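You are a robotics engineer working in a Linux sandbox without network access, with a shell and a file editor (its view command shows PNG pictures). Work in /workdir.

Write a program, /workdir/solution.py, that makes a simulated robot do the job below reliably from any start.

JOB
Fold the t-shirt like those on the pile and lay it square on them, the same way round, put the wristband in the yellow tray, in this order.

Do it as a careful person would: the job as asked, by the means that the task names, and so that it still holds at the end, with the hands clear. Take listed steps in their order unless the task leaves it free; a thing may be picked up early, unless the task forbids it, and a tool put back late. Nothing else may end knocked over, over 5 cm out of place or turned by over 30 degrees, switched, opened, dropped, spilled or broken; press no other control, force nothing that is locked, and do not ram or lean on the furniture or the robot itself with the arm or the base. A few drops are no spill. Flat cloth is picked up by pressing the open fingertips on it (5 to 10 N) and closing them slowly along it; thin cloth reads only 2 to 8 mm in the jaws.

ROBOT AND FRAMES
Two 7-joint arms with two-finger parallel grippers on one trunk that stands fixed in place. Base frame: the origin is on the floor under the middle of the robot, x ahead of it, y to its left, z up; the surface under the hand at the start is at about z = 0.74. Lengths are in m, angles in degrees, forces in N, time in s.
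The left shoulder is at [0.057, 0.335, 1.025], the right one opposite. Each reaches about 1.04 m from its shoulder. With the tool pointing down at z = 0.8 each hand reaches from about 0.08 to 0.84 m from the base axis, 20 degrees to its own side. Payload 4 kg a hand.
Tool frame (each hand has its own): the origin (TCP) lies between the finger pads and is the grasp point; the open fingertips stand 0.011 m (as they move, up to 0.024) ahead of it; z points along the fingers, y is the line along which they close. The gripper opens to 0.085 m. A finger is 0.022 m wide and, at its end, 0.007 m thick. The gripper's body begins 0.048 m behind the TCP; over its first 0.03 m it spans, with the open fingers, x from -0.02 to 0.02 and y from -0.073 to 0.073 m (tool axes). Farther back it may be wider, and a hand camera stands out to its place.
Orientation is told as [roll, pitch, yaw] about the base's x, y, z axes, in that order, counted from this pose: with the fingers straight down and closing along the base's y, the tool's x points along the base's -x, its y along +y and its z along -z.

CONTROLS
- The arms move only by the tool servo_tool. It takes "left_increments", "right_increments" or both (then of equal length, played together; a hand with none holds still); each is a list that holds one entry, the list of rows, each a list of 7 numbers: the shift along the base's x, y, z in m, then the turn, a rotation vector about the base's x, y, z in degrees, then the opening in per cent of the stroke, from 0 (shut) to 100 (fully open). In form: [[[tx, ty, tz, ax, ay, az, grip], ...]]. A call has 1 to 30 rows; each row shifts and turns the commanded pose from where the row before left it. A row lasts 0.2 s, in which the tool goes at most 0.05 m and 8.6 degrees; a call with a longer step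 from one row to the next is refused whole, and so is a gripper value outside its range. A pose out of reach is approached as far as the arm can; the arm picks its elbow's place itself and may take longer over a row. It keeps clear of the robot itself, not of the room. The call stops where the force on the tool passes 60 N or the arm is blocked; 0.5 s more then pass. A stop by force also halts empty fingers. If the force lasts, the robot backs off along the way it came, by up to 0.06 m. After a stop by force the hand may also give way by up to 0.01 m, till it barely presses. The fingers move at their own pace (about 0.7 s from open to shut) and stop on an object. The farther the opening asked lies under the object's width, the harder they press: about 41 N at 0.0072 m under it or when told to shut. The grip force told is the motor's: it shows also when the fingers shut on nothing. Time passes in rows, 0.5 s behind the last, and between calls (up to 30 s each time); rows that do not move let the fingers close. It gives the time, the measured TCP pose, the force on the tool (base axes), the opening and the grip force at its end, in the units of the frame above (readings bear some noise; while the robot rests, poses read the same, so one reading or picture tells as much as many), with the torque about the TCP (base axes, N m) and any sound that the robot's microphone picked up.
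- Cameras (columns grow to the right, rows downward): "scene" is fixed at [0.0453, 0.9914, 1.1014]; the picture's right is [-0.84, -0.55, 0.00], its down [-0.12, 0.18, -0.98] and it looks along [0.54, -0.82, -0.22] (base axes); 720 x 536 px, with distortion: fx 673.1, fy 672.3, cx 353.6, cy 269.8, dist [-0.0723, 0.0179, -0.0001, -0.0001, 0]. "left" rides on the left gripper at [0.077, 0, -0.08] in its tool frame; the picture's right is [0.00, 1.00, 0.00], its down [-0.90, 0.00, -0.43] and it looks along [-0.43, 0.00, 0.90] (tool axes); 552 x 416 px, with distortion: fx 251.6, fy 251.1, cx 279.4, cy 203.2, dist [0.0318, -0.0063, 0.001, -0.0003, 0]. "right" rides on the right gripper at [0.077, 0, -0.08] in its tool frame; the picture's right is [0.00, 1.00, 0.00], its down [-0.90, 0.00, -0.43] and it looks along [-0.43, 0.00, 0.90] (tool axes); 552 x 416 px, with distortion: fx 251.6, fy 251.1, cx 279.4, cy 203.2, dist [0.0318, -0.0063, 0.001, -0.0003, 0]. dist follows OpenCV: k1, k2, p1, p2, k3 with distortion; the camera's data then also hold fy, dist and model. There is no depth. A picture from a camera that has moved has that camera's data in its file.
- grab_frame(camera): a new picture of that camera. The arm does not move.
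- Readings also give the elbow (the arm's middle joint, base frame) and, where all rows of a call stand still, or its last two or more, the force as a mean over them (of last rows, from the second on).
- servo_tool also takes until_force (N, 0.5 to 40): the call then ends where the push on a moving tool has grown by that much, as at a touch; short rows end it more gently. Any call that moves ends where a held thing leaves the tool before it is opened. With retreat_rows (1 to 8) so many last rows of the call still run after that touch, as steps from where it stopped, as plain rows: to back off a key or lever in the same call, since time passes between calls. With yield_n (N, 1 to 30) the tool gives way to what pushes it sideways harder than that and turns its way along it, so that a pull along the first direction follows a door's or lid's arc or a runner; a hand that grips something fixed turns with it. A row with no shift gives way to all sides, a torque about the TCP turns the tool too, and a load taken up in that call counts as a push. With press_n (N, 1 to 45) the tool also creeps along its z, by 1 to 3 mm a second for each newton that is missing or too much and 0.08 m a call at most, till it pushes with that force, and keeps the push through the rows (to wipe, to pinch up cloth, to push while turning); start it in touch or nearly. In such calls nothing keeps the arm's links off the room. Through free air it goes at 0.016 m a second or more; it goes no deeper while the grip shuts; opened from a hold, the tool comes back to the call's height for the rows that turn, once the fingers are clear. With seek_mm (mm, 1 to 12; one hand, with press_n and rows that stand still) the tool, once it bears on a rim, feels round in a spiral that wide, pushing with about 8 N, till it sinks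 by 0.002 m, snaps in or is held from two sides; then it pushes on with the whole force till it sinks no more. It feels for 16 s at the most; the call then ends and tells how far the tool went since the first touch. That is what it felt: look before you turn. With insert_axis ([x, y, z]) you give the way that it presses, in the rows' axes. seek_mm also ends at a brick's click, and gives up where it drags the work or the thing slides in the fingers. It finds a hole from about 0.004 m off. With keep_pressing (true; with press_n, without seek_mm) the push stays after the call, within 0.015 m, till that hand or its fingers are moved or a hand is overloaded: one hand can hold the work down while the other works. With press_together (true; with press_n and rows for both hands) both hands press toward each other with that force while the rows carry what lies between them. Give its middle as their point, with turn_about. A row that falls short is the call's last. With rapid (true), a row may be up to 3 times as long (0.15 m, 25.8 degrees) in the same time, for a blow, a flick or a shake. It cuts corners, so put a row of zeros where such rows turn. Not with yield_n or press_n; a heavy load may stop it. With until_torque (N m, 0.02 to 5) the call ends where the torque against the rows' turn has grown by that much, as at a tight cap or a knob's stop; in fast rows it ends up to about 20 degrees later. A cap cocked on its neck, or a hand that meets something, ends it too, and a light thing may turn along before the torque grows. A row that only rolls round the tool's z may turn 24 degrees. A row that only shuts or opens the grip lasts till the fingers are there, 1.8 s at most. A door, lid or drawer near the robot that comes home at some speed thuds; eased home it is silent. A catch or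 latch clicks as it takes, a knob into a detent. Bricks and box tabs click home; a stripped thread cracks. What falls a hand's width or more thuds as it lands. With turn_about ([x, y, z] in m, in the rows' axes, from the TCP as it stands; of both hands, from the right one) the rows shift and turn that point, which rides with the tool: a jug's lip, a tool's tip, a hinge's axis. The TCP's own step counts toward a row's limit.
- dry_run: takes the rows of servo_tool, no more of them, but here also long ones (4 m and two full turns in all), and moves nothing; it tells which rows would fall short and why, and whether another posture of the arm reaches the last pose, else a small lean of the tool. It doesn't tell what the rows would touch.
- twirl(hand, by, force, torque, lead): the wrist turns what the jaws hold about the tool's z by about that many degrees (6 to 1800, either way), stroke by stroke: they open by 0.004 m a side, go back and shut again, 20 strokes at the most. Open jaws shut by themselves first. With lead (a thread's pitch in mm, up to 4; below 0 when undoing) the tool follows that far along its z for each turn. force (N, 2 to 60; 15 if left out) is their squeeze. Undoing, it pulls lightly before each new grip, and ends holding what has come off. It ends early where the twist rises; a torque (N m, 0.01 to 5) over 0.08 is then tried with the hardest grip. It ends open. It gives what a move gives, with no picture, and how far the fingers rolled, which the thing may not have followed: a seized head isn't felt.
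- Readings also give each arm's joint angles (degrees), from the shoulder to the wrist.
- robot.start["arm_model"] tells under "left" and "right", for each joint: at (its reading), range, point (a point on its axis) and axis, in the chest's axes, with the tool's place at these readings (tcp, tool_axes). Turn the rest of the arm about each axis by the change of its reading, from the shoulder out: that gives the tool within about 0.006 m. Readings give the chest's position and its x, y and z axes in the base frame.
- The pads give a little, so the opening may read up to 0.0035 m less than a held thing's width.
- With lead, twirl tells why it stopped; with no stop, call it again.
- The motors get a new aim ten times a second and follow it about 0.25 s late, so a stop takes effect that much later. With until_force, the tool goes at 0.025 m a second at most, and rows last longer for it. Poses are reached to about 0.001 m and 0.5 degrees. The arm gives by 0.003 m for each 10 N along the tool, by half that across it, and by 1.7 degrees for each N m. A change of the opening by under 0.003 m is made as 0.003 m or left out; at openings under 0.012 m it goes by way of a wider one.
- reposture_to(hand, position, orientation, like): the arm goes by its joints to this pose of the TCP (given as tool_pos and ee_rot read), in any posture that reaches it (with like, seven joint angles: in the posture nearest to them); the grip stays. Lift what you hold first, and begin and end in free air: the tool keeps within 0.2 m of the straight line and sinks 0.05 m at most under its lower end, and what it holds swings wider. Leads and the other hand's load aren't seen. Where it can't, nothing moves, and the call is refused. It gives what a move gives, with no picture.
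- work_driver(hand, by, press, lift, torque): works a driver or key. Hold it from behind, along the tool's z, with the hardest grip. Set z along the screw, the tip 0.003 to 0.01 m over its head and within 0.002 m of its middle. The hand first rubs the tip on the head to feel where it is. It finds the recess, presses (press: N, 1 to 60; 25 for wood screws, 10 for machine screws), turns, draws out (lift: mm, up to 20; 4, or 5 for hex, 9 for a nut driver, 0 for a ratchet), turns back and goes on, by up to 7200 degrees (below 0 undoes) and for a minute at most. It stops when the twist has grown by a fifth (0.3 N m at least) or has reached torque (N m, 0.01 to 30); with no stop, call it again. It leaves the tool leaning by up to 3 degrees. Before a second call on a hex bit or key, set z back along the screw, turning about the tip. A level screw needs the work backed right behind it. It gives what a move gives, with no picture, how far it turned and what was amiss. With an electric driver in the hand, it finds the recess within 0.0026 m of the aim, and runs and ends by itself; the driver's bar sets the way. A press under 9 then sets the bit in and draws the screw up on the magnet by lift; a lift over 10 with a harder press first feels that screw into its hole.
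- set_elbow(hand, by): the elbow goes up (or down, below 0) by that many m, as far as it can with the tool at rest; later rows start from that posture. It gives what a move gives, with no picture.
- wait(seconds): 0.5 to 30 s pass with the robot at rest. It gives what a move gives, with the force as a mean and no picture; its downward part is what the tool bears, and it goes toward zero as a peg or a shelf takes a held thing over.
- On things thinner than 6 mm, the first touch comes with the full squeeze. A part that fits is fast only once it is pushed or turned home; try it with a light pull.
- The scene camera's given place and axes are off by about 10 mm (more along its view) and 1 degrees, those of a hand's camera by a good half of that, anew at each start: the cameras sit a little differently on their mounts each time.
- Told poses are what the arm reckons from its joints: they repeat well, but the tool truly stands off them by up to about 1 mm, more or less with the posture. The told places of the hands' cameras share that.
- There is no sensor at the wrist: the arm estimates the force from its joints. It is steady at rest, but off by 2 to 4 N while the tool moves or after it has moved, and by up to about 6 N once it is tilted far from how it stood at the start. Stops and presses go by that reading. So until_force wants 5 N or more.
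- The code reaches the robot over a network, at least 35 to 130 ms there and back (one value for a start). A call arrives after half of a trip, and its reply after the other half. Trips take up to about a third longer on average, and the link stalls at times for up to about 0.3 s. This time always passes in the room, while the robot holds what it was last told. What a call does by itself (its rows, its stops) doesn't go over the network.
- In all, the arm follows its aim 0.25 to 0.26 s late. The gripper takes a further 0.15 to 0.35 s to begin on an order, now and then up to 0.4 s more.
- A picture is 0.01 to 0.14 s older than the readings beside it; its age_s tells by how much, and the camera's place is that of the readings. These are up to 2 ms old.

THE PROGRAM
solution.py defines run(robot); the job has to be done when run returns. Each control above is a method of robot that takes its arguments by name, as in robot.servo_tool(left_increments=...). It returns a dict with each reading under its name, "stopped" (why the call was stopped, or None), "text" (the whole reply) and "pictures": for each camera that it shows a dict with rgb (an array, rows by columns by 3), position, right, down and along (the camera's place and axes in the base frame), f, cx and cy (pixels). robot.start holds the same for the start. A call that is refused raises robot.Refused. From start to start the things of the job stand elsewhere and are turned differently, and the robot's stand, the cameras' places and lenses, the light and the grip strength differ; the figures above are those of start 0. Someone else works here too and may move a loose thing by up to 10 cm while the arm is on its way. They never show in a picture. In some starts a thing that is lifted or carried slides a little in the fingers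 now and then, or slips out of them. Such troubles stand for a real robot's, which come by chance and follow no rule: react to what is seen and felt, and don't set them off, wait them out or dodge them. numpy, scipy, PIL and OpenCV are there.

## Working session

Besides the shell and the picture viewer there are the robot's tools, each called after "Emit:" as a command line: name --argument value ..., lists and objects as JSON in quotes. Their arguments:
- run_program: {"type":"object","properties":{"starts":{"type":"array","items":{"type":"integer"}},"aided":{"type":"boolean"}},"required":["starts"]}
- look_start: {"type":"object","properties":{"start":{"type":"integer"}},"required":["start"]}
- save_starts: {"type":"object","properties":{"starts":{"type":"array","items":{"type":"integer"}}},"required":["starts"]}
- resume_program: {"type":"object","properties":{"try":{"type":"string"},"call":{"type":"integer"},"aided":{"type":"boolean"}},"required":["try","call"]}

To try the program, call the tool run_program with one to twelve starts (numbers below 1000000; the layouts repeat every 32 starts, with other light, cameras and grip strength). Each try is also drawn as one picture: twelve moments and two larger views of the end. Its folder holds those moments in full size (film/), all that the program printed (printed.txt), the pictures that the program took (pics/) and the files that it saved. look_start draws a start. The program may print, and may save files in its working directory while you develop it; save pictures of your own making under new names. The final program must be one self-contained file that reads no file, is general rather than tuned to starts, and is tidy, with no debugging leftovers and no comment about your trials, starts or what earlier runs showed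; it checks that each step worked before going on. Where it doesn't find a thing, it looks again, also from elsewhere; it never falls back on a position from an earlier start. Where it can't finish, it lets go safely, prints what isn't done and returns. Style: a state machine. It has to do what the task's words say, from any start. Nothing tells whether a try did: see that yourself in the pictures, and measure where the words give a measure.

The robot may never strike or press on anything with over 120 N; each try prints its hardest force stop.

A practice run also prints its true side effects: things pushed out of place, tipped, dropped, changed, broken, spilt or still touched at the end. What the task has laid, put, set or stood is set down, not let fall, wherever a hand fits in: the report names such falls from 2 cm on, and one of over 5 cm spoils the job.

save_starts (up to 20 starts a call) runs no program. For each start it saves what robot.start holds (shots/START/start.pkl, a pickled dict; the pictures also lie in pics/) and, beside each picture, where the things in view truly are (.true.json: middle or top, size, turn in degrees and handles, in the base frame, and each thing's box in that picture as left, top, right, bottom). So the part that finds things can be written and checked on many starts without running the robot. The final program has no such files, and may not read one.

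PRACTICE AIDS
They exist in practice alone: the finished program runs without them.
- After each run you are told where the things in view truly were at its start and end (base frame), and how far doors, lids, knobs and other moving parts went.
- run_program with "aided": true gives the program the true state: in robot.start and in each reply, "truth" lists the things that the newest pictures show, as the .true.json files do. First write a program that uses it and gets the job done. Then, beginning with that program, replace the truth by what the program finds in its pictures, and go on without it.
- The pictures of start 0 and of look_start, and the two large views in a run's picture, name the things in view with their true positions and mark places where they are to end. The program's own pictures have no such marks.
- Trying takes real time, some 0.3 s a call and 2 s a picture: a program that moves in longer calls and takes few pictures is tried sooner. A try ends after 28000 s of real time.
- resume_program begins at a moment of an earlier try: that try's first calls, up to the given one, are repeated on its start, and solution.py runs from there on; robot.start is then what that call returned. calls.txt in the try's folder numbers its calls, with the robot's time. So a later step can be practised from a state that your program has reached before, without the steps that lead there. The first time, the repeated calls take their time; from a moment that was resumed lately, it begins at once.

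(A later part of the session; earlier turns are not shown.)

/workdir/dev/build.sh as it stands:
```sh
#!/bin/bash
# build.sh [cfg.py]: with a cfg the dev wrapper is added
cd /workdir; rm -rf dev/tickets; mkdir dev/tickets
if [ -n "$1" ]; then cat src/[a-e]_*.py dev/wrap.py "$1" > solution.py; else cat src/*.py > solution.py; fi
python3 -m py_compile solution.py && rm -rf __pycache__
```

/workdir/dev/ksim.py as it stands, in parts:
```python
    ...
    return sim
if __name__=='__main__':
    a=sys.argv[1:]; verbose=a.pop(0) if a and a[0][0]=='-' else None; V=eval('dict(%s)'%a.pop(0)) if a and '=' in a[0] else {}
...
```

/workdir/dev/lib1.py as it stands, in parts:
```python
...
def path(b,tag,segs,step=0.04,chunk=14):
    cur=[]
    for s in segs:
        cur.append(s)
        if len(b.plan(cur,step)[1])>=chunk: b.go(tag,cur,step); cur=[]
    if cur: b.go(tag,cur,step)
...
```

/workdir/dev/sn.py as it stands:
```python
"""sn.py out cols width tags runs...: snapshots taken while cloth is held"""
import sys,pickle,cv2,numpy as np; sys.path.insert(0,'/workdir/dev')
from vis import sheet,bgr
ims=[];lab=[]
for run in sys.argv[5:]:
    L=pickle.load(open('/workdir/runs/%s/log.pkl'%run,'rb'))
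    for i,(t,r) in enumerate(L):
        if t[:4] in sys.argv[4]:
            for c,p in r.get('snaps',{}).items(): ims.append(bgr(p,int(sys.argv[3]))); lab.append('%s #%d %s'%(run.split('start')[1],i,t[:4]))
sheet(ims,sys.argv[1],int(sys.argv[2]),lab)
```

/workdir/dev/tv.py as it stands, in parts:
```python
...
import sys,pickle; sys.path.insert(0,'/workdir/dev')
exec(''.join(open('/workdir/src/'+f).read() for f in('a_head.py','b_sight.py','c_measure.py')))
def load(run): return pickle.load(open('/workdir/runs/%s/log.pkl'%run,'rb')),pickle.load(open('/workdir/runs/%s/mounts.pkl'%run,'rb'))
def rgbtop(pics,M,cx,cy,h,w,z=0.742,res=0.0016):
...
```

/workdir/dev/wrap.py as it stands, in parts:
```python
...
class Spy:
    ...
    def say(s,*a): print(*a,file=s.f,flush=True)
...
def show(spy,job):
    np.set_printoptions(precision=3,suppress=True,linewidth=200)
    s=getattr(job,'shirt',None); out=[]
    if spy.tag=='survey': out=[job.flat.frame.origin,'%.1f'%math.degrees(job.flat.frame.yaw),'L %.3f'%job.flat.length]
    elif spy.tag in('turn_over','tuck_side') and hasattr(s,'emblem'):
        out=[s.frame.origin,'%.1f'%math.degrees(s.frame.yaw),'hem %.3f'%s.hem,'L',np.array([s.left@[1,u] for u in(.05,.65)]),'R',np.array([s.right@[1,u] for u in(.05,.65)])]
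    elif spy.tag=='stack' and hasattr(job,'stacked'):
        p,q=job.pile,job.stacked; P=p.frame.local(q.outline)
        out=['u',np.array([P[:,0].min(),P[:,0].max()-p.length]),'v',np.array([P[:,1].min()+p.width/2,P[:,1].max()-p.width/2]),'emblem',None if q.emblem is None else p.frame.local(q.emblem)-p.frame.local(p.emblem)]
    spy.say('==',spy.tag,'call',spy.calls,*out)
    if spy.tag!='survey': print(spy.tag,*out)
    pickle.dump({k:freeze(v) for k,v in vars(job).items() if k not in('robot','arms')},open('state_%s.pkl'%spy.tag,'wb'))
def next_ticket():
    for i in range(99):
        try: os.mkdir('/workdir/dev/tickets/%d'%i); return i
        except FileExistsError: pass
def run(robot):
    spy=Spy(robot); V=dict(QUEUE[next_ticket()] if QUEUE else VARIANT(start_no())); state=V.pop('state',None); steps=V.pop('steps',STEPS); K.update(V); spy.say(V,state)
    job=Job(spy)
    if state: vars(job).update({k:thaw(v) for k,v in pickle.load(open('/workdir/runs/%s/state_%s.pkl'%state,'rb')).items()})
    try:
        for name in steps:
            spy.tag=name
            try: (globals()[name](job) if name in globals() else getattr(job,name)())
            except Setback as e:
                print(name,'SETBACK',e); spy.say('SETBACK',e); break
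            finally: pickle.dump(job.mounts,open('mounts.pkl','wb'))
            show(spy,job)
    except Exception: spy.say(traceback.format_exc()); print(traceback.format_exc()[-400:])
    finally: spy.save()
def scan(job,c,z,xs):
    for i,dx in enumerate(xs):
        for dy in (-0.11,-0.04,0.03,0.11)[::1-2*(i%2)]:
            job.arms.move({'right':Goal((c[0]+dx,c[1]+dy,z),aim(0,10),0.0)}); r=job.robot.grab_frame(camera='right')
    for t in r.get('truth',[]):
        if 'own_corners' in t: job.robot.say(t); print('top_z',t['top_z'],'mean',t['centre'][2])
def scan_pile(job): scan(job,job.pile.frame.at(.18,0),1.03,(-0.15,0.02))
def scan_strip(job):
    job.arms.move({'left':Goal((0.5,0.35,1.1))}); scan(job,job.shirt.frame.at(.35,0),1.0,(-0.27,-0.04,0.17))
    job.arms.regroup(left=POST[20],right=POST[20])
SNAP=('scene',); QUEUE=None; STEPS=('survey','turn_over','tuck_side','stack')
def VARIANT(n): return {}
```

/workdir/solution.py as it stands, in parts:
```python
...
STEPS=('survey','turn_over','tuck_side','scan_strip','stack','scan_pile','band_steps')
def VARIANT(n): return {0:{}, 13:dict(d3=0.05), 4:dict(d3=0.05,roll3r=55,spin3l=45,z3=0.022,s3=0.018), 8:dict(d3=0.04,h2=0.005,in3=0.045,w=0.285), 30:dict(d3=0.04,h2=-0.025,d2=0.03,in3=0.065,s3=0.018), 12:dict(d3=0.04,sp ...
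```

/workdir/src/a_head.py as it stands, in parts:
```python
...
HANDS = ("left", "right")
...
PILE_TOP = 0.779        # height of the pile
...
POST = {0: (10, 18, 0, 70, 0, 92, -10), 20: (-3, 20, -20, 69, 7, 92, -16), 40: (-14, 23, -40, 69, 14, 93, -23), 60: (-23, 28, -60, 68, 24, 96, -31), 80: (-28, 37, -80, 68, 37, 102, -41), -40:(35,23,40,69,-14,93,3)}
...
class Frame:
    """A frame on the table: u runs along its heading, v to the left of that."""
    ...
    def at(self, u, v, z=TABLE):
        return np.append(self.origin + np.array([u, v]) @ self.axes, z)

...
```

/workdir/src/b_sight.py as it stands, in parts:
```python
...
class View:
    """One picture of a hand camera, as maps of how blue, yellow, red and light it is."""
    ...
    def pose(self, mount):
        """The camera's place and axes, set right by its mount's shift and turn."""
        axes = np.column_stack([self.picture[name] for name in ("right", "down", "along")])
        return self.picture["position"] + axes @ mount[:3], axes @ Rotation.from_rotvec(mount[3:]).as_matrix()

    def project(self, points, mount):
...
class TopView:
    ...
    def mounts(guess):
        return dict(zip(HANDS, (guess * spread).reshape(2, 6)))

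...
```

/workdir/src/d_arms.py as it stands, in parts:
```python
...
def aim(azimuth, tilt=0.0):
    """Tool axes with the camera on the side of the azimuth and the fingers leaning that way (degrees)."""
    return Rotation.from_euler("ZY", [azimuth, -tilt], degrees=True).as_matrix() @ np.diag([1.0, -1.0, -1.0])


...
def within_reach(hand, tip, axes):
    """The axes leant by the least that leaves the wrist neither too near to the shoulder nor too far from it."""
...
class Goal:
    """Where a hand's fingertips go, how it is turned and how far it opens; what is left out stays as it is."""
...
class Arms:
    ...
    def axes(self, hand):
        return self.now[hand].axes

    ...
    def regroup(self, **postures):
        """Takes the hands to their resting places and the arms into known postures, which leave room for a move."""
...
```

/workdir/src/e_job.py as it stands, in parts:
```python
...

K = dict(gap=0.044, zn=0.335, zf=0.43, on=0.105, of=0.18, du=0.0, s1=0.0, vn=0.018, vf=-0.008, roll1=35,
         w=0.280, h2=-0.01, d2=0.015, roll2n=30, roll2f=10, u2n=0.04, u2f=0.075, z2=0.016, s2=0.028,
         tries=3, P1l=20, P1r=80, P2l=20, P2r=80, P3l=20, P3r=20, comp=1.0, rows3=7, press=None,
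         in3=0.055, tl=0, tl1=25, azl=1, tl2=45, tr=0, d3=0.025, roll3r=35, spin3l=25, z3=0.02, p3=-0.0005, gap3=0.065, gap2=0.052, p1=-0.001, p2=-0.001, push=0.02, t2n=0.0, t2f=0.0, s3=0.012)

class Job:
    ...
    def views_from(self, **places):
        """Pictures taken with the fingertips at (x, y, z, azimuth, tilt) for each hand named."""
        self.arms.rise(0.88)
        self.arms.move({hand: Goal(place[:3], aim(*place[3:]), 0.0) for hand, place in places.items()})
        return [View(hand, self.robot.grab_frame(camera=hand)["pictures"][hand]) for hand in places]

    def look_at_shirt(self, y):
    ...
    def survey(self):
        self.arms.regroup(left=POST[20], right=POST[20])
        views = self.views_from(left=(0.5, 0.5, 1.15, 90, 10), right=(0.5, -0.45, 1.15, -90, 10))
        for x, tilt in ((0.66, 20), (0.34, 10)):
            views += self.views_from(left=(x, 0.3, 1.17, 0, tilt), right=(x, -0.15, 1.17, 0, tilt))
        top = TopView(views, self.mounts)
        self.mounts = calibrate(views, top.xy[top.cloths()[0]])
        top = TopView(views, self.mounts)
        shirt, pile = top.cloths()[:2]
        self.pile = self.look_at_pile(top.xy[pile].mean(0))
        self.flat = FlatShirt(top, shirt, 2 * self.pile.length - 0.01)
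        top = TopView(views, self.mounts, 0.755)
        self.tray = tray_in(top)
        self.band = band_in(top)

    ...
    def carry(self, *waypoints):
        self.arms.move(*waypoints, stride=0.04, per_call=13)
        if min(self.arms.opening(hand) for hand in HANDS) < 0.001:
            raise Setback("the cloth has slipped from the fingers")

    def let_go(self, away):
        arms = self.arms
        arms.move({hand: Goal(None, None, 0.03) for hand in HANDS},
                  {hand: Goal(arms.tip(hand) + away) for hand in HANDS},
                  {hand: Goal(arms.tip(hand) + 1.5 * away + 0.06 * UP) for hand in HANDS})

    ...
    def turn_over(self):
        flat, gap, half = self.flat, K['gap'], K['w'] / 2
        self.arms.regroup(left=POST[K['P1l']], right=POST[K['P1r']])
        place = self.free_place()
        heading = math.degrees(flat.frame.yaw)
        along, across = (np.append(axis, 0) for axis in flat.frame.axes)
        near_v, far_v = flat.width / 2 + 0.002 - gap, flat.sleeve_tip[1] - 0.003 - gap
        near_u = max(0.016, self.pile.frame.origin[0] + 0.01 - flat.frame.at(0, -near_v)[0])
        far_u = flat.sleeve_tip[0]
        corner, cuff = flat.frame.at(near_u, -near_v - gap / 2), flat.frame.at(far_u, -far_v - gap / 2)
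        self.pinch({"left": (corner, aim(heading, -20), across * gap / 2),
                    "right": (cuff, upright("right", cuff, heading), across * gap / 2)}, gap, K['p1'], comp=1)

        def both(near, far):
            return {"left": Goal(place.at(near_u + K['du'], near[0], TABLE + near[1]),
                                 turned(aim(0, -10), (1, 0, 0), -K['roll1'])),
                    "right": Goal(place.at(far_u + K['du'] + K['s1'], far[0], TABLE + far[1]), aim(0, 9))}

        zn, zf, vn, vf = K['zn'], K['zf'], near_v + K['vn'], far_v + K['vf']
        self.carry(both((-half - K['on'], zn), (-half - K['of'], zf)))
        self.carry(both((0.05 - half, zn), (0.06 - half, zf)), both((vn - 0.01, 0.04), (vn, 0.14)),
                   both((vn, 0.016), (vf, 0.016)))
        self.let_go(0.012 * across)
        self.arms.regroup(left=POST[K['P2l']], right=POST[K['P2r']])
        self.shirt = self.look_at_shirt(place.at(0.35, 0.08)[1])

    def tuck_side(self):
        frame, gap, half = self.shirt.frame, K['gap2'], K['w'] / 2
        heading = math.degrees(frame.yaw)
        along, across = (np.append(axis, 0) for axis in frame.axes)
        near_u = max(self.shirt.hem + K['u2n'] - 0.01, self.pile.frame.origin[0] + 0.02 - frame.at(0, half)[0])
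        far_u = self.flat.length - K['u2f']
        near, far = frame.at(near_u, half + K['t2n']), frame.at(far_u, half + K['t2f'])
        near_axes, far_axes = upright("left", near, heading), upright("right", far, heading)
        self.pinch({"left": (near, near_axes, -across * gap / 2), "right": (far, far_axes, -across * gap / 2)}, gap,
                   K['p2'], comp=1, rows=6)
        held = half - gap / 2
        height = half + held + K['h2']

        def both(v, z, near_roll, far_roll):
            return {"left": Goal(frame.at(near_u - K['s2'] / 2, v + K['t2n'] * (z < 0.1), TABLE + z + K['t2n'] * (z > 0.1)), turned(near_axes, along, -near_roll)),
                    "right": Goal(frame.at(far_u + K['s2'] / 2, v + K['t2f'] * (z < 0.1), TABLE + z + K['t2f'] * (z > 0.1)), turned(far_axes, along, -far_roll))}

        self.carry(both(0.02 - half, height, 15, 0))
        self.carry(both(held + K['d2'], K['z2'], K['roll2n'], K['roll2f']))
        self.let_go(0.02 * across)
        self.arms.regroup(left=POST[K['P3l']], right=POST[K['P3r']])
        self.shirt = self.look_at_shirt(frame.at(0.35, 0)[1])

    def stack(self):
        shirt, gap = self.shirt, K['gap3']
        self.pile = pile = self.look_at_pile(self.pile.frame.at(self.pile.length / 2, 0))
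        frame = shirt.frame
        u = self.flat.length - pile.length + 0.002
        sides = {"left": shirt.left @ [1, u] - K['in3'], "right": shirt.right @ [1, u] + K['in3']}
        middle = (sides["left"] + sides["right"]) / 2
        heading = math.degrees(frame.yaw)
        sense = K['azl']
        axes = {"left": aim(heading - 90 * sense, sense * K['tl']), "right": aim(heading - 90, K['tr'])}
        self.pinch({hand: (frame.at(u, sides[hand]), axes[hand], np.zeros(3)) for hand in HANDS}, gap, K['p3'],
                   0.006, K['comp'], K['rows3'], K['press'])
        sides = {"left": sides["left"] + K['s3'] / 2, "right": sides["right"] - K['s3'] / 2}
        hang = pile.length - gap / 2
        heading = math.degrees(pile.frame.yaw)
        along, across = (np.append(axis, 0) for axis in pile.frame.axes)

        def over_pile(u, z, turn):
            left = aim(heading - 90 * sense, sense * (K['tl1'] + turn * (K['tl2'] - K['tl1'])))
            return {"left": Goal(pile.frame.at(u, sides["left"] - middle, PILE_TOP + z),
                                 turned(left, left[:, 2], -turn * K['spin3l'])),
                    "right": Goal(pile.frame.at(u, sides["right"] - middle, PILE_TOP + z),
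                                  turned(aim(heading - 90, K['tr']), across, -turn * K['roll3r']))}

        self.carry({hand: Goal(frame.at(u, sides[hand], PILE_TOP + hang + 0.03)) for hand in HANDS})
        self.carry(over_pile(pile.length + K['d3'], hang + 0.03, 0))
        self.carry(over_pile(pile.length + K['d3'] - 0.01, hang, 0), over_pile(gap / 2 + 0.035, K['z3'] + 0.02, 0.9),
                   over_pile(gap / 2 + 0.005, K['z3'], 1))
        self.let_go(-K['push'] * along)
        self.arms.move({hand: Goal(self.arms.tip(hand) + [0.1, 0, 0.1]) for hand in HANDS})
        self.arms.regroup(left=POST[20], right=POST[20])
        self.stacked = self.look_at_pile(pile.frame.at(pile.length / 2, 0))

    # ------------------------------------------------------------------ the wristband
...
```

```bash
cd /workdir && cat > dev/hm.py <<'E'
"""hm.py out tag runs...: height maps by plane sweep"""
import sys,pickle; sys.path.insert(0,'/workdir/dev')
exec(''.join(open('/workdir/src/'+f).read() for f in('a_head.py','b_sight.py','c_measure.py')))
def hmap(run,tag):
    L=pickle.load(open('/workdir/runs/%s/log.pkl'%run,'rb')); M=pickle.load(open('/workdir/runs/%s/mounts.pkl'%run,'rb'))
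    pics=[p for t,r in L if t==tag for c,p in r.get('pictures',{}).items()]
    if not pics: return None
    pile=tag=='scan_pile'; st=pickle.load(open('/workdir/runs/%s/state_%s.pkl'%(run,tag),'rb')); f=st['pile' if pile else 'shirt'][2]['frame'][2]; F=Frame(f['origin'],f['yaw'])
    res=0.0015; us=np.arange(0.39 if pile else 0.72,-0.03,-res); vs=np.arange(0.18,-0.18,-res); U,V=np.meshgrid(us,vs,indexing='ij')
    XY=F.origin+np.stack([U,V],-1)@F.axes; z0=0.779 if pile else 0.74; zs=z0+np.arange(-0.012 if pile else -0.004,0.056 if pile else 0.04,0.002)
    views=[View('right',p) for p in pics]; G=[]
    for v in views:
        g=np.log(v.picture['rgb'].astype('f4').sum(2)+20); G.append((cv2.GaussianBlur(g,(0,0),0.7)-cv2.GaussianBlur(g,(0,0),4),cv2.erode(v.free.astype('f4'),np.ones((15,15)),borderValue=0),v.picture['rgb'].astype('f4')))
    C=[]
    for z in zs:
        P=np.dstack([XY,np.full(U.shape,z)]); S=0;S2=0;N=0
        for v,(g,fr,_) in zip(views,G):
            a,b=v.project(P,M['right']); w=cv2.remap(fr,a,b,cv2.INTER_LINEAR); x=cv2.remap(g,a,b,cv2.INTER_LINEAR); x=x/np.sqrt(cv2.GaussianBlur(x*x,(0,0),4)+1e-5)
            S=S+w*x; S2=S2+w*x*x; N=N+w
        C.append(cv2.GaussianBlur(((S*S-S2)/np.maximum(N*(N-1),1)).astype('f4'),(0,0),4))
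    C=np.array(C); H=zs[C.argmax(0)]; H=cv2.medianBlur(H.astype('f4'),5); H=cv2.GaussianBlur(H,(0,0),1.5)
    P=np.dstack([XY,H]); acc=0;tot=1e-9
    for v,(g,fr,rgb) in zip(views,G):
        a,b=v.project(P,M['right']); pl,_=v.pose(M['right']); w=cv2.remap(fr,a,b,cv2.INTER_LINEAR)*((pl[2]-H)/np.linalg.norm(P-pl,axis=2))**12; acc=acc+w[...,None]*cv2.remap(rgb,a,b,cv2.INTER_LINEAR); tot=tot+w
    rgb=acc/tot[...,None]; cloth=ndimage.binary_fill_holes((rgb[...,2]-rgb[...,0])/(rgb[...,2]+rgb[...,0]+1)>0.125)
    im=cv2.applyColorMap(np.clip((H-z0)/(0.05 if pile else 0.025)*255,0,255).astype('u1'),cv2.COLORMAP_TURBO); im[~cloth]=255
    pic=np.clip(rgb[...,::-1]*120/np.median(rgb[cloth].mean(1)),0,255).astype('u1')
    if pile:
        for x in(im,pic): cv2.rectangle(x,(int((.18-.143)/res),int((.39-.365)/res)),(int((.18+.143)/res),int((.39+.007)/res)),(0,0,255),1)
    h=(H-z0)[ndimage.binary_erosion(cloth,iterations=8)]*1000; print(run,tag,'height mm p10/50/90/99',np.percentile(h,[10,50,90,99]).round(0))
    cv2.putText(pic,run.split('start')[1],(4,18),0,0.6,(0,0,255),2)
    return np.vstack([pic,im]) if pile else im
if __name__=='__main__':
    rows=[np.hstack([x for x in(hmap(r,tag) for r in sys.argv[3:]) if x is not None]) for tag in sys.argv[2].split(',')]
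    w=max(r.shape[1] for r in rows); cv2.imwrite(sys.argv[1],np.vstack([np.pad(r,((0,0),(0,w-r.shape[1]),(0,0))) for r in rows]))
E
grep -h "own_corners" runs/017_start0/trace.txt | tail -1; python3 dev/hm.py view/a.png scan_strip,scan_pile 017_start{0,13,4,8,30,12}
```

```text
{'name': 'blue antistatic t-shirt', 'centre': [0.394, -0.516, 0.795], 'corners': [[0.532, -0.375, 0.793], [0.224, -0.398, 0.791], [0.254, -0.638, 0.809], [0.553, -0.642, 0.799]], 'top_z': 0.827, 'own_corners': [[0.536, -0.445, 0.794], [0.557, -0.568, 0.794], [0.481, -0.527, 0.784], [0.472, -0.555, 0.798]], 'lies_open': 0.25, 'neck': [0.552, -0.489, 0.791]}
017_start0 scan_strip height mm p10/50/90/99 [ 6. 10. 18. 22.]
017_start13 scan_strip height mm p10/50/90/99 [ 6. 12. 18. 22.]
017_start4 scan_strip height mm p10/50/90/99 [ 4. 12. 20. 26.]
017_start8 scan_strip height mm p10/50/90/99 [ 4.  8. 16. 33.]
017_start30 scan_strip height mm p10/50/90/99 [ 3.  8. 12. 17.]
017_start12 scan_strip height mm p10/50/90/99 [ 6. 10. 17. 20.]
017_start0 scan_pile height mm p10/50/90/99 [18. 28. 38. 48.]
017_start13 scan_pile height mm p10/50/90/99 [16. 24. 32. 43.]
017_start4 scan_pile height mm p10/50/90/99 [13. 25. 33. 39.]
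017_start30 scan_pile height mm p10/50/90/99 [14. 21. 30. 41.]
017_start12 scan_pile height mm p10/50/90/99 [18. 22. 28. 34.]
```

View /workdir/view/a.png

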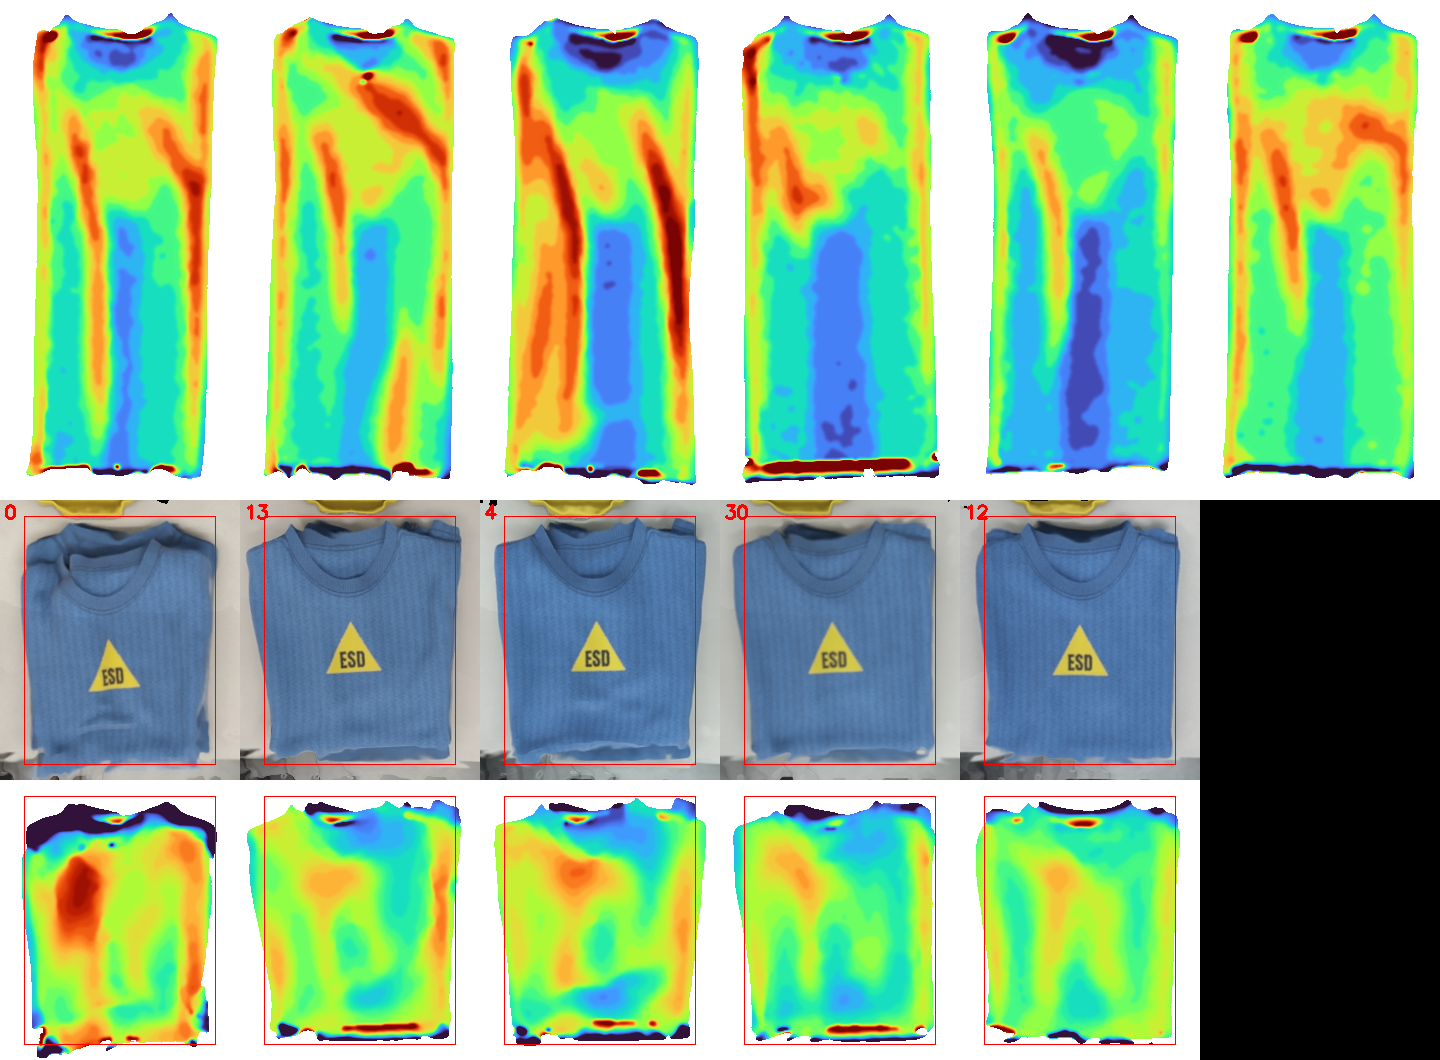

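```bash
cd /workdir && grep -A2 "stack n=" runs/017_start0/trace.txt | grep -v '^--' | sed -n '6,23p' | cut -c1-130; tail -n 5 runs/017_start8/trace.txt | cut -c1-260; python3 dev/sn.py view/b.png 4 440 stac 017_start0 017_start12 017_start8
```

```text
#81/89 stack n=10 t=141.6 wall=646  
     l [0.5597, 0.0546, 0.7682] F [-0.9, -0.8, 7.9] o 0.0059 [ 11  58 -36  78  38  56  36]
     r [0.5595, -0.1008, 0.7688] F [1.4, 0.2, 7.8] o 0.0059 [  27   50    5   84   -5   46 -112]
#82/90 stack n=1 t=143.1 wall=666  
     l [0.5599, 0.0558, 0.7731] F [0.6, -1.3, 0.6] o 0.0655 [ 10  58 -36  78  37  56  37]
     r [0.5577, -0.1022, 0.7732] F [1.0, 0.2, -0.3] o 0.0651 [  27   49    5   84   -5   47 -112]
#83/91 stack n=3 t=144.4 wall=681  
     l [0.56, 0.0558, 0.7793] F [0.7, -0.1, 0.6] o 0.0655 [ 10  57 -36  78  36  57  37]
     r [0.5578, -0.1018, 0.7788] F [0.8, 0.6, -1.5] o 0.0651 [  27   49    4   84   -4   47 -113]
#84/93 stack n=10 t=148.0 wall=749  
     l [0.5603, 0.0539, 0.7679] F [-2.2, 0.1, 10.9] o 0.0067 [ 11  58 -35  78  37  55  36]
     r [0.5605, -0.1011, 0.7693] F [2.0, 0.8, 10.0] o 0.0067 [  27   50    4   84   -4   46 -112]
#85/95 stack n=10 t=150.6 wall=797  
     l [0.5592, 0.0614, 1.1568] F [2.0, -3.1, 0.1] o 0.0067 [ 18  42 -40  30  28 110  53]
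     r [0.5568, -0.1079, 1.1578] F [2.7, 2.1, -1.9] o 0.0067 [  26   36    7   36   -4  109 -113]
#86/97 stack n=13 t=153.9 wall=846  
     l [0.6128, -0.4149, 1.141] F [-1.8, -10.6, -1.9] o 0.0067 [ 40  59 -42  30  32  35  24]
     r [0.625, -0.5911, 1.1574] F [0.7, 11.2, 1.7] o 0.0067 [-23  40  10  28  -8 101 -62]
     r [0.5013, -0.1233, 1.1579] F [2.4, -0.4, -1.4] o 0.0069 [-127  -37 -106   52  -38  111  -90]
#82/92 stack n=12 t=147.0 wall=1217  right hand out of reach, approached as far as the arm can: row 10 (row 10: joint 1, 6 at its end (1 is at the shoulder); short by 0.02 m and 0.0 degrees)
     l [0.568, -0.2732, 1.1512] F [-1.5, -0.9, -2.0] o 0.0073 [ 33  50 -46  30  27  68  32]
     r [0.5714, -0.4768, 1.1562] F [0.5, 0.0, -0.1] o 0.0069 [-176  -44 -100   40  -51  118  -49]
SETBACK a move ended early: out of reach
```

View /workdir/view/b.png

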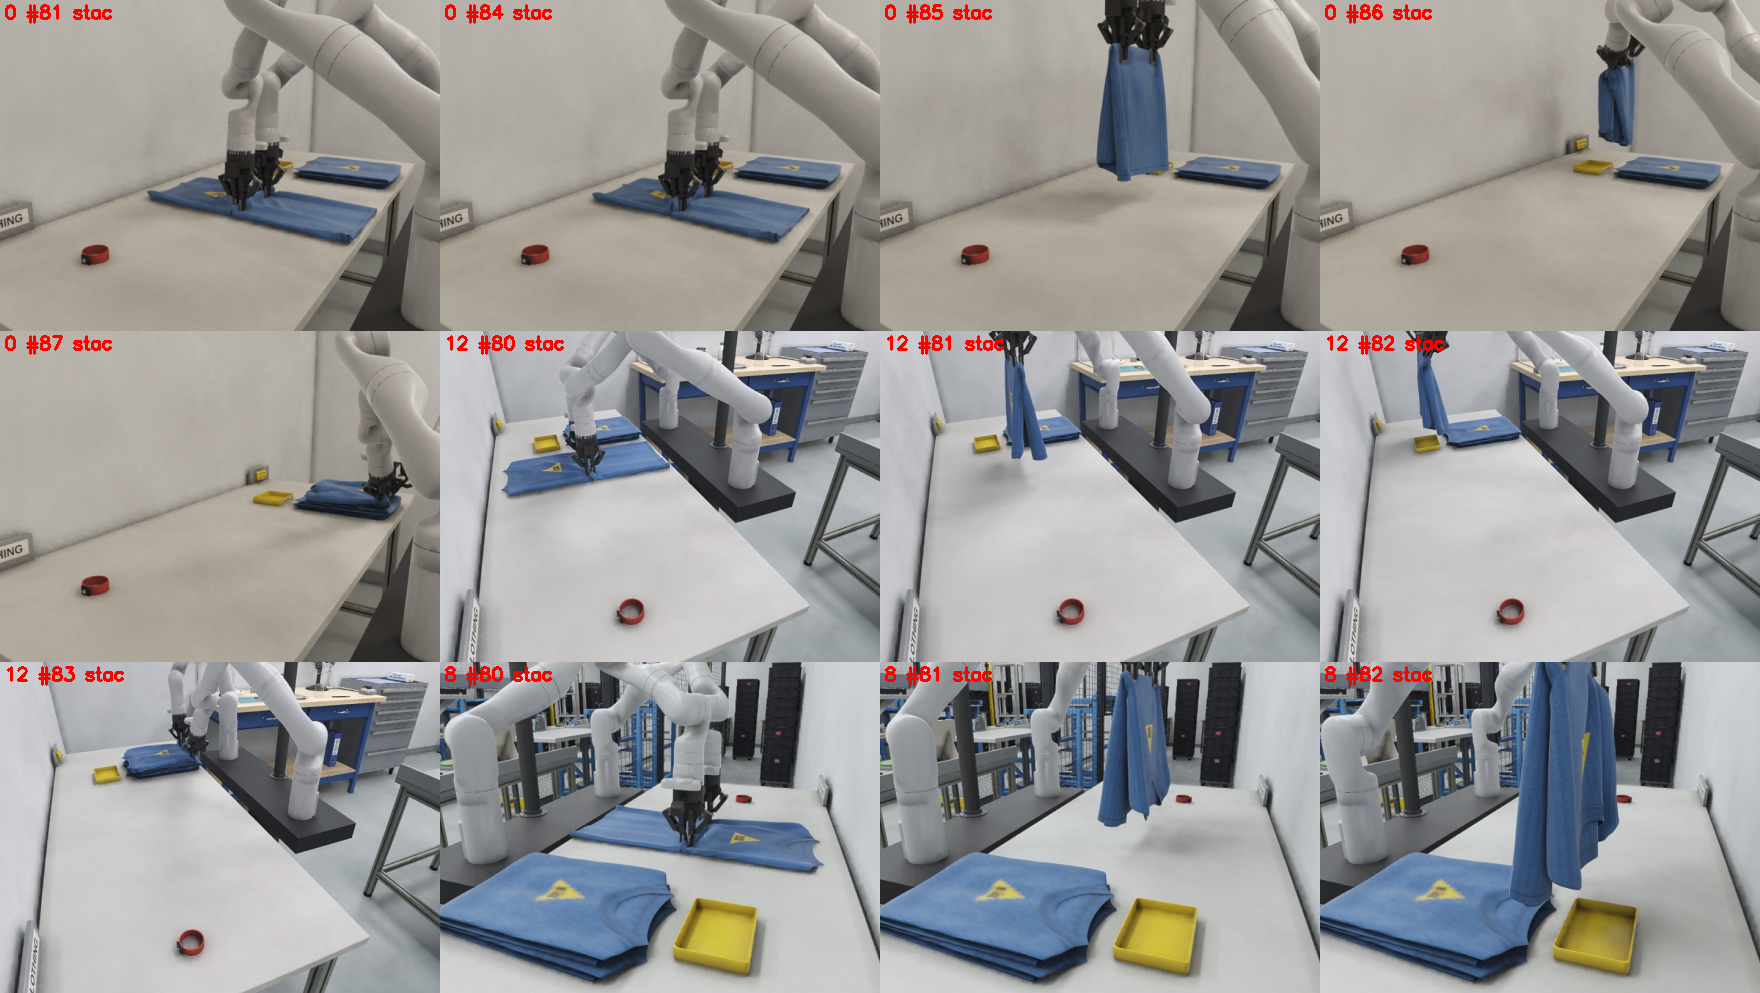

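```bash
cd /workdir
python3 - <<'E'
p='src/e_job.py'; s=open(p).read()
s=s.replace("0.006, K['comp']","0.0052, K['comp']")
a=s.index("        def over_pile("); b=s.index("        self.let_go(-K['push']")
s=s[:a]+'''        def over_pile(u, z, turn):
            leans = {"left": K['tl1'] + turn * (K['tl2'] - K['tl1']), "right": K['tr1'] * (1 - turn)}
            goals = {}
            for hand in HANDS:
                point = pile.frame.at(u, sides[hand] - middle, PILE_TOP + z)
                leant = within_reach(hand, point, aim(heading - 90, leans[hand]))
                goals[hand] = Goal(point + K['pivot'] * (leant[:, 2] - axes[hand][:, 2]), leant)
            return goals

        self.carry({hand: Goal(frame.at(u, sides[hand], PILE_TOP + hang + 0.03)) for hand in HANDS})
        self.carry(over_pile(pile.length + K['d3'], hang + 0.03, 0))
        self.carry({"rows": K['pause'], **over_pile(pile.length + K['d3'] - 0.005, hang + 0.005, 0)})
        reach = pile.length + K['d3'] - 0.005 - gap / 2 - 0.035
        self.carry(*(over_pile(gap / 2 + 0.035 + part * reach, K['z3'] + 0.02 + part * (hang - K['z3'] - 0.015), 1 - part)
                     for part in (0.67, 0.33, 0)), over_pile(gap / 2 + K['e3'], K['z3'], 1))
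'''+s[b:]
s=s.replace("tl1=25, azl=1,","tl1=10, azl=1, tr1=0, pivot=0.016, pause=8, e3=0.007,").replace("tl2=45","tl2=30").replace("d3=0.025","d3=0.04").replace("push=0.02","push=0.04").replace("roll1=35","roll1=0")
s=s.replace('''        frame = shirt.frame
        u = self''','''        self.arms.regroup(left=POST[K['P3l']], right=POST[K['P3r']])
        frame = shirt.frame
        u = self''')
s=s.replace('''        self.arms.regroup(left=POST[K['P3l']], right=POST[K['P3r']])
        self.shirt = self.look_at_shirt(frame''','''        self.arms.regroup(left=POST[20], right=POST[20])
        self.shirt = self.look_at_shirt(frame''')
s=s.replace('''        self.arms.regroup(left=POST[K['P2l']], right=POST[K['P2r']])
        self.shirt = self.look_at_shirt(place''','''        self.arms.regroup(left=POST[20], right=POST[K['P2r']])
        self.shirt = self.look_at_shirt(place''')
s=s.replace('''        frame, gap, half = self.shirt.frame, K['gap2'], K['w'] / 2
''','''        frame, gap, half = self.shirt.frame, K['gap2'], K['w'] / 2
        self.arms.regroup(left=POST[K['P2l']], right=POST[K['P2r']])
''')
open(p,'w').write(s)
p='dev/wrap.py'; s=open(p).read()
s=s.replace("SNAP=('scene',);","def scan_turned(job): scan_strip(job)\nSNAP=('scene',);")
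s=s.replace("print('top_z',t['top_z'],'mean',t['centre'][2])","job.robot.say('top_z',t['top_z'],'mean',t['centre'][2])")
s=s.replace("if spy.tag!='survey': print(spy.tag,*out)","if out and spy.tag!='survey': print(spy.tag[:4],*out)")
open(p,'w').write(s)
E
cat > dev/cfg.py <<'E'
STEPS=('survey','turn_over','scan_turned','tuck_side','scan_strip','stack','scan_pile')
K.update(w=0.276,h2=0.003,d2=0.02)
def VARIANT(n): return {30:dict(), 6:dict(pivot=0.026,h2=0.015), 0:dict(tl=18,tl1=18,tl2=35,on=0.085,of=0.15), 3:dict(in3=0.065,d2=0.035,zn=0.35,zf=0.45), 8:dict(s3=0.005,roll2n=0,roll2f=0,zn=0.32,zf=0.41), 13:dict(tr1=-25,s1=-0.012,s2=0.036)}[n%32]
E
dev/build.sh dev/cfg.py; python3 dev/ksim.py 0 3 6 8 13 25 30 | cut -d'|' -f2,4,6;  python3 dev/ksim.py tr1=-25 13| cut -d'|' -f6; python3 dev/ksim.py zn=.35,zf=.45 3| cut -d'|' -f2
```

```text
 turn 0.04 w-u lim 10l4 j6 23 | tuck 0.13 w-u lim 8l4 j6 5 | stac 0.02 c-w lim 8l6 j6 29 
 turn 0.03 w-u lim 10l6 j6 33 | tuck 0.09 w-u lim 8l4 j6 -11 | stac 0.02 c-w lim 8r6 j6 16 
 turn 0.03 w-u lim 10l6 j6 33 | tuck 0.09 w-u lim 8l4 j6 -11 | stac 0.02 c-w lim 8r6 j6 -9 
 turn 0.02 w-u lim 7l4 j6 25 | tuck 0.14 w-u lim 8l4 j6 11 | stac 0.02 c-w lim 8r4 j6 23 
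 turn 0.03 w-u lim 9l6 j6 32 | tuck 0.10 w-u lim 8l4 j6 -10 | stac 0.02 c-w lim 8r6 j6 29 
 turn 0.03 w-u lim 7l4 j6 24 | tuck 0.14 w-u lim 8l4 j6 11 | stac 0.02 c-w lim 8l6 j6 10 
 turn 0.04 w-u lim 9l4 j6 22 | tuck 0.13 w-u lim 8l4 j6 6 | stac 0.02 c-w lim 7l6 j6 6 
 stac 0.02 c-w lim 8r6 j6 29 
 turn 0.03 w-u lim 10l6 j6 33 
```

Emit:
run_program --starts '[30,6,0,3,8,13]'

```text
start 30: the program ran to its end; ended at 231 s after 153 calls; force stops 0; side effects: none; picture: runs/018_start30/film.png
truly, at the start (base frame, m): blue antistatic t-shirt middle [0.6, -0.03, 0.742], its own corners (two of the hem, then the upper outer ends) [[0.233, -0.279, 0.742], [0.233, 0.219, 0.741], [0.783, 0.332, 0.742], [0.782, -0.392, 0.741]], the middle of its top edge [0.913, -0.03, 0.742], 100% lying open; wristband middle [0.627, 0.408, 0.75], turned 15.0 degrees; yellow tray top [0.695, -0.51, 0.744], turned -90.0 degrees; folded blue t-shirt middle [0.423, -0.58, 0.769], turned -89.0 degrees; yellow tray middle [0.695, -0.51, 0.752], turned -90.0 degrees; folded blue t-shirt middle [0.441, -0.586, 0.749], turned -91.0 degrees
truly, at the end (base frame, m): blue antistatic t-shirt middle [0.415, -0.585, 0.792], its own corners (two of the hem, then the upper outer ends) [[0.572, -0.533, 0.796], [0.594, -0.662, 0.783], [0.494, -0.608, 0.785], [0.496, -0.57, 0.816]], the middle of its top edge [0.574, -0.565, 0.787], 27% lying open; wristband middle [0.627, 0.408, 0.75], turned 15.0 degrees; yellow tray top [0.695, -0.51, 0.744], turned -90.0 degrees; folded blue t-shirt middle [0.423, -0.58, 0.769], turned -89.0 degrees; folded blue t-shirt middle [0.441, -0.586, 0.749], turned -91.0 degrees; yellow tray middle [0.695, -0.51, 0.752], turned -90.0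 degrees
turn [ 0.203 -0.024] -2.1 hem 0.017 L [0.247 0.25 ] R [-0.136 -0.128]
tuck [ 0.213 -0.006] -1.8 hem 0.004 L [0.138 0.125] R [-0.137 -0.139]
stac u [-0.004  0.006] v [-0.019  0.017] emblem [-0.011 -0.002]

start 6: the program ran to its end; ended at 118 s after 76 calls; force stops 0; side effects: esd shirt is still touched; picture: runs/018_start6/film.png
truly, at the start (base frame, m): blue antistatic t-shirt middle [0.65, -0.03, 0.742], its own corners (two of the hem, then the upper outer ends) [[0.283, -0.279, 0.742], [0.283, 0.219, 0.741], [0.833, 0.332, 0.742], [0.832, -0.392, 0.741]], the middle of its top edge [0.963, -0.03, 0.742], 100% lying open; wristband middle [0.684, 0.442, 0.75], turned 74.0 degrees; yellow tray top [0.745, -0.51, 0.744], turned -90.0 degrees; folded blue t-shirt middle [0.477, -0.568, 0.769], turned -87.0 degrees; folded blue t-shirt middle [0.493, -0.572, 0.749], turned -89.0 degrees; yellow tray middle [0.745, -0.51, 0.752], turned -90.0 degrees
truly, at the end (base frame, m): blue antistatic t-shirt middle [0.636, -0.068, 0.744], its own corners (two of the hem, then the upper outer ends) [[0.283, 0.095, 0.744], [0.269, -0.125, 0.732], [0.819, -0.03, 0.741], [0.824, 0.221, 0.759]], the middle of its top edge [0.931, -0.128, 0.758], 71% lying open; wristband middle [0.684, 0.442, 0.75], turned 74.0 degrees; yellow tray top [0.745, -0.51, 0.744], turned -90.0 degrees
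turn [ 0.261 -0.101] -2.9 hem 0.010 L [0.251 0.252] R [-0.132 -0.131]
tuck_side SETBACK the cloth stays on the table

start 0: the program ran to its end; ended at 210 s after 151 calls; force stops 0; side effects: none; picture: runs/018_start0/film.png
truly, at the start (base frame, m): blue antistatic t-shirt middle [0.6, 0.02, 0.742], its own corners (two of the hem, then the upper outer ends) [[0.233, -0.229, 0.742], [0.233, 0.269, 0.741], [0.783, 0.382, 0.742], [0.782, -0.342, 0.741]], the middle of its top edge [0.913, 0.02, 0.742], 100% lying open; wristband middle [0.669, 0.464, 0.75], turned -173.0 degrees; yellow tray top [0.695, -0.46, 0.744], turned -90.0 degrees; folded blue t-shirt middle [0.427, -0.516, 0.769], turned -89.0 degrees; yellow tray middle [0.695, -0.46, 0.752], turned -90.0 degrees
truly, at the end (base frame, m): blue antistatic t-shirt middle [0.419, -0.521, 0.792], its own corners (two of the hem, then the upper outer ends) [[0.581, -0.463, 0.793], [0.611, -0.611, 0.782], [0.494, -0.522, 0.797], [0.507, -0.507, 0.808]], the middle of its top edge [0.578, -0.512, 0.787], 27% lying open; wristband middle [0.669, 0.464, 0.75], turned -173.0 degrees; yellow tray top [0.695, -0.46, 0.744], turned -90.0 degrees; folded blue t-shirt middle [0.427, -0.516, 0.769], turned -89.0 degrees; folded blue t-shirt middle [0.445, -0.523, 0.749], turned -91.0 degrees; yellow tray middle [0.695, -0.46, 0.752], turned -90.0 degrees
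turn [ 0.209 -0.035] -1.7 hem 0.013 L [0.248 0.254] R [-0.122 -0.117]
tuck [ 0.216 -0.007] -2.5 hem 0.004 L [0.132 0.127] R [-0.135 -0.123]
stac u [-0.003  0.009] v [-0.019  0.015] emblem [-0.014 -0.007]

start 3: the program ran to its end; ended at 215 s after 151 calls; force stops 0; side effects: none; picture: runs/018_start3/film.png
truly, at the start (base frame, m): blue antistatic t-shirt middle [0.65, 0.02, 0.742], its own corners (two of the hem, then the upper outer ends) [[0.283, -0.229, 0.742], [0.283, 0.269, 0.741], [0.833, 0.382, 0.742], [0.832, -0.342, 0.741]], the middle of its top edge [0.963, 0.02, 0.742], 100% lying open; wristband middle [0.627, 0.593, 0.75], turned 104.0 degrees; yellow tray top [0.745, -0.46, 0.744], turned -90.0 degrees; folded blue t-shirt middle [0.477, -0.516, 0.769], turned -89.0 degrees
truly, at the end (base frame, m): blue antistatic t-shirt middle [0.47, -0.523, 0.792], its own corners (two of the hem, then the upper outer ends) [[0.622, -0.465, 0.791], [0.647, -0.589, 0.787], [0.563, -0.591, 0.788], [0.553, -0.472, 0.795]], the middle of its top edge [0.63, -0.511, 0.789], 28% lying open; wristband middle [0.627, 0.593, 0.75], turned 104.0 degrees; yellow tray top [0.745, -0.46, 0.744], turned -90.0 degrees; folded blue t-shirt middle [0.477, -0.516, 0.769], turned -89.0 degrees; folded blue t-shirt middle [0.495, -0.523, 0.749], turned -91.0 degrees; yellow tray middle [0.745, -0.46, 0.752], turned -90.0 degrees
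turn [ 0.264 -0.105] -0.9 hem 0.009 L [0.25  0.252] R [-0.143 -0.154]
tuck [ 0.27  -0.088] 1.3 hem 0.002 L [0.15  0.123] R [-0.139 -0.176]
stac u [-0.003  0.006] v [-0.027  0.01 ] emblem [-0.013  0.004]

start 8: the program ran to its end; ended at 188 s after 129 calls; force stops 0; side effects: none; picture: runs/018_start8/film.png
truly, at the start (base frame, m): blue antistatic t-shirt middle [0.55, 0.02, 0.742], its own corners (two of the hem, then the upper outer ends) [[0.183, -0.229, 0.742], [0.183, 0.269, 0.741], [0.733, 0.382, 0.742], [0.732, -0.342, 0.741]], the middle of its top edge [0.863, 0.02, 0.742], 100% lying open; wristband middle [0.589, 0.403, 0.75], turned 77.0 degrees; yellow tray top [0.645, -0.46, 0.744], turned -90.0 degrees; folded blue t-shirt middle [0.373, -0.467, 0.769], turned -89.0 degrees; yellow tray middle [0.645, -0.46, 0.752], turned -90.0 degrees; folded blue t-shirt middle [0.391, -0.474, 0.749], turned -92.0 degrees
truly, at the end (base frame, m): blue antistatic t-shirt middle [0.37, -0.47, 0.792], its own corners (two of the hem, then the upper outer ends) [[0.525, -0.409, 0.795], [0.55, -0.546, 0.808], [0.439, -0.494, 0.784], [0.456, -0.459, 0.805]], the middle of its top edge [0.531, -0.47, 0.785], 27% lying open; wristband middle [0.589, 0.403, 0.75], turned 77.0 degrees; yellow tray top [0.645, -0.46, 0.744], turned -90.0 degrees; folded blue t-shirt middle [0.373, -0.467, 0.769], turned -89.0 degrees; folded blue t-shirt middle [0.391, -0.474, 0.749], turned -92.0 degrees
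turn [ 0.153 -0.02 ] -1.3 hem 0.013 L [0.248 0.254] R [-0.127 -0.122]
tuck [0.162 0.006] -1.8 hem 0.002 L [0.135 0.138] R [-0.137 -0.132]
stack SETBACK a move ended early: stopped in row 4 (left hand): the arm was blocked (arm near the other arm); the commanded pose is now the measured one

start 13: the program ran to its end; ended at 127 s after 78 calls; force stops 0; side effects: esd shirt is still touched; picture: runs/018_start13/film.png
truly, at the start (base frame, m): blue antistatic t-shirt middle [0.675, 0.065, 0.742], its own corners (two of the hem, then the upper outer ends) [[0.297, -0.167, 0.742], [0.32, 0.33, 0.742], [0.873, 0.418, 0.742], [0.841, -0.304, 0.741]], the middle of its top edge [0.984, 0.052, 0.742], 100% lying open; wristband middle [0.66, 0.443, 0.75], turned -77.0 degrees; yellow tray top [0.745, -0.46, 0.744], turned -90.0 degrees; folded blue t-shirt middle [0.476, -0.484, 0.769], turned -87.0 degrees; folded blue t-shirt middle [0.493, -0.488, 0.749], turned -90.0 degrees; yellow tray middle [0.745, -0.46, 0.752], turned -90.0 degrees
truly, at the end (base frame, m): blue antistatic t-shirt middle [0.637, -0.078, 0.745], its own corners (two of the hem, then the upper outer ends) [[0.284, 0.092, 0.75], [0.271, -0.129, 0.733], [0.819, -0.036, 0.744], [0.846, 0.18, 0.749]], the middle of its top edge [0.929, -0.141, 0.755], 68% lying open; wristband middle [0.66, 0.443, 0.75], turned -77.0 degrees; yellow tray top [0.745, -0.46, 0.744], turned -90.0 degrees
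turn [ 0.26  -0.108] -2.6 hem 0.010 L [0.25  0.252] R [-0.131 -0.129]
tuck_side SETBACK the cloth stays on the table
```

```bash
cd /workdir; python3 dev/hm.py view/a.png scan_turned,scan_strip,scan_pile 018_start{30,6,0,3,8,13}
```

```text
018_start30 scan_turned height mm p10/50/90/99 [-0.  4.  8. 19.]
018_start6 scan_turned height mm p10/50/90/99 [ 6. 12. 17. 28.]
018_start0 scan_turned height mm p10/50/90/99 [ 2.  6. 10. 18.]
018_start3 scan_turned height mm p10/50/90/99 [ 4.  6. 12. 17.]
018_start8 scan_turned height mm p10/50/90/99 [ 2.  6. 11. 26.]
018_start13 scan_turned height mm p10/50/90/99 [ 4.  9. 14. 24.]
018_start30 scan_strip height mm p10/50/90/99 [ 4.  8. 14. 20.]
018_start0 scan_strip height mm p10/50/90/99 [ 6. 11. 19. 24.]
018_start3 scan_strip height mm p10/50/90/99 [ 6. 11. 18. 22.]
018_start8 scan_strip height mm p10/50/90/99 [ 5. 10. 16. 33.]
018_start30 scan_pile height mm p10/50/90/99 [16. 21. 32. 38.]
018_start0 scan_pile height mm p10/50/90/99 [18. 25. 33. 36.]
018_start3 scan_pile height mm p10/50/90/99 [13. 27. 35. 38.]
```

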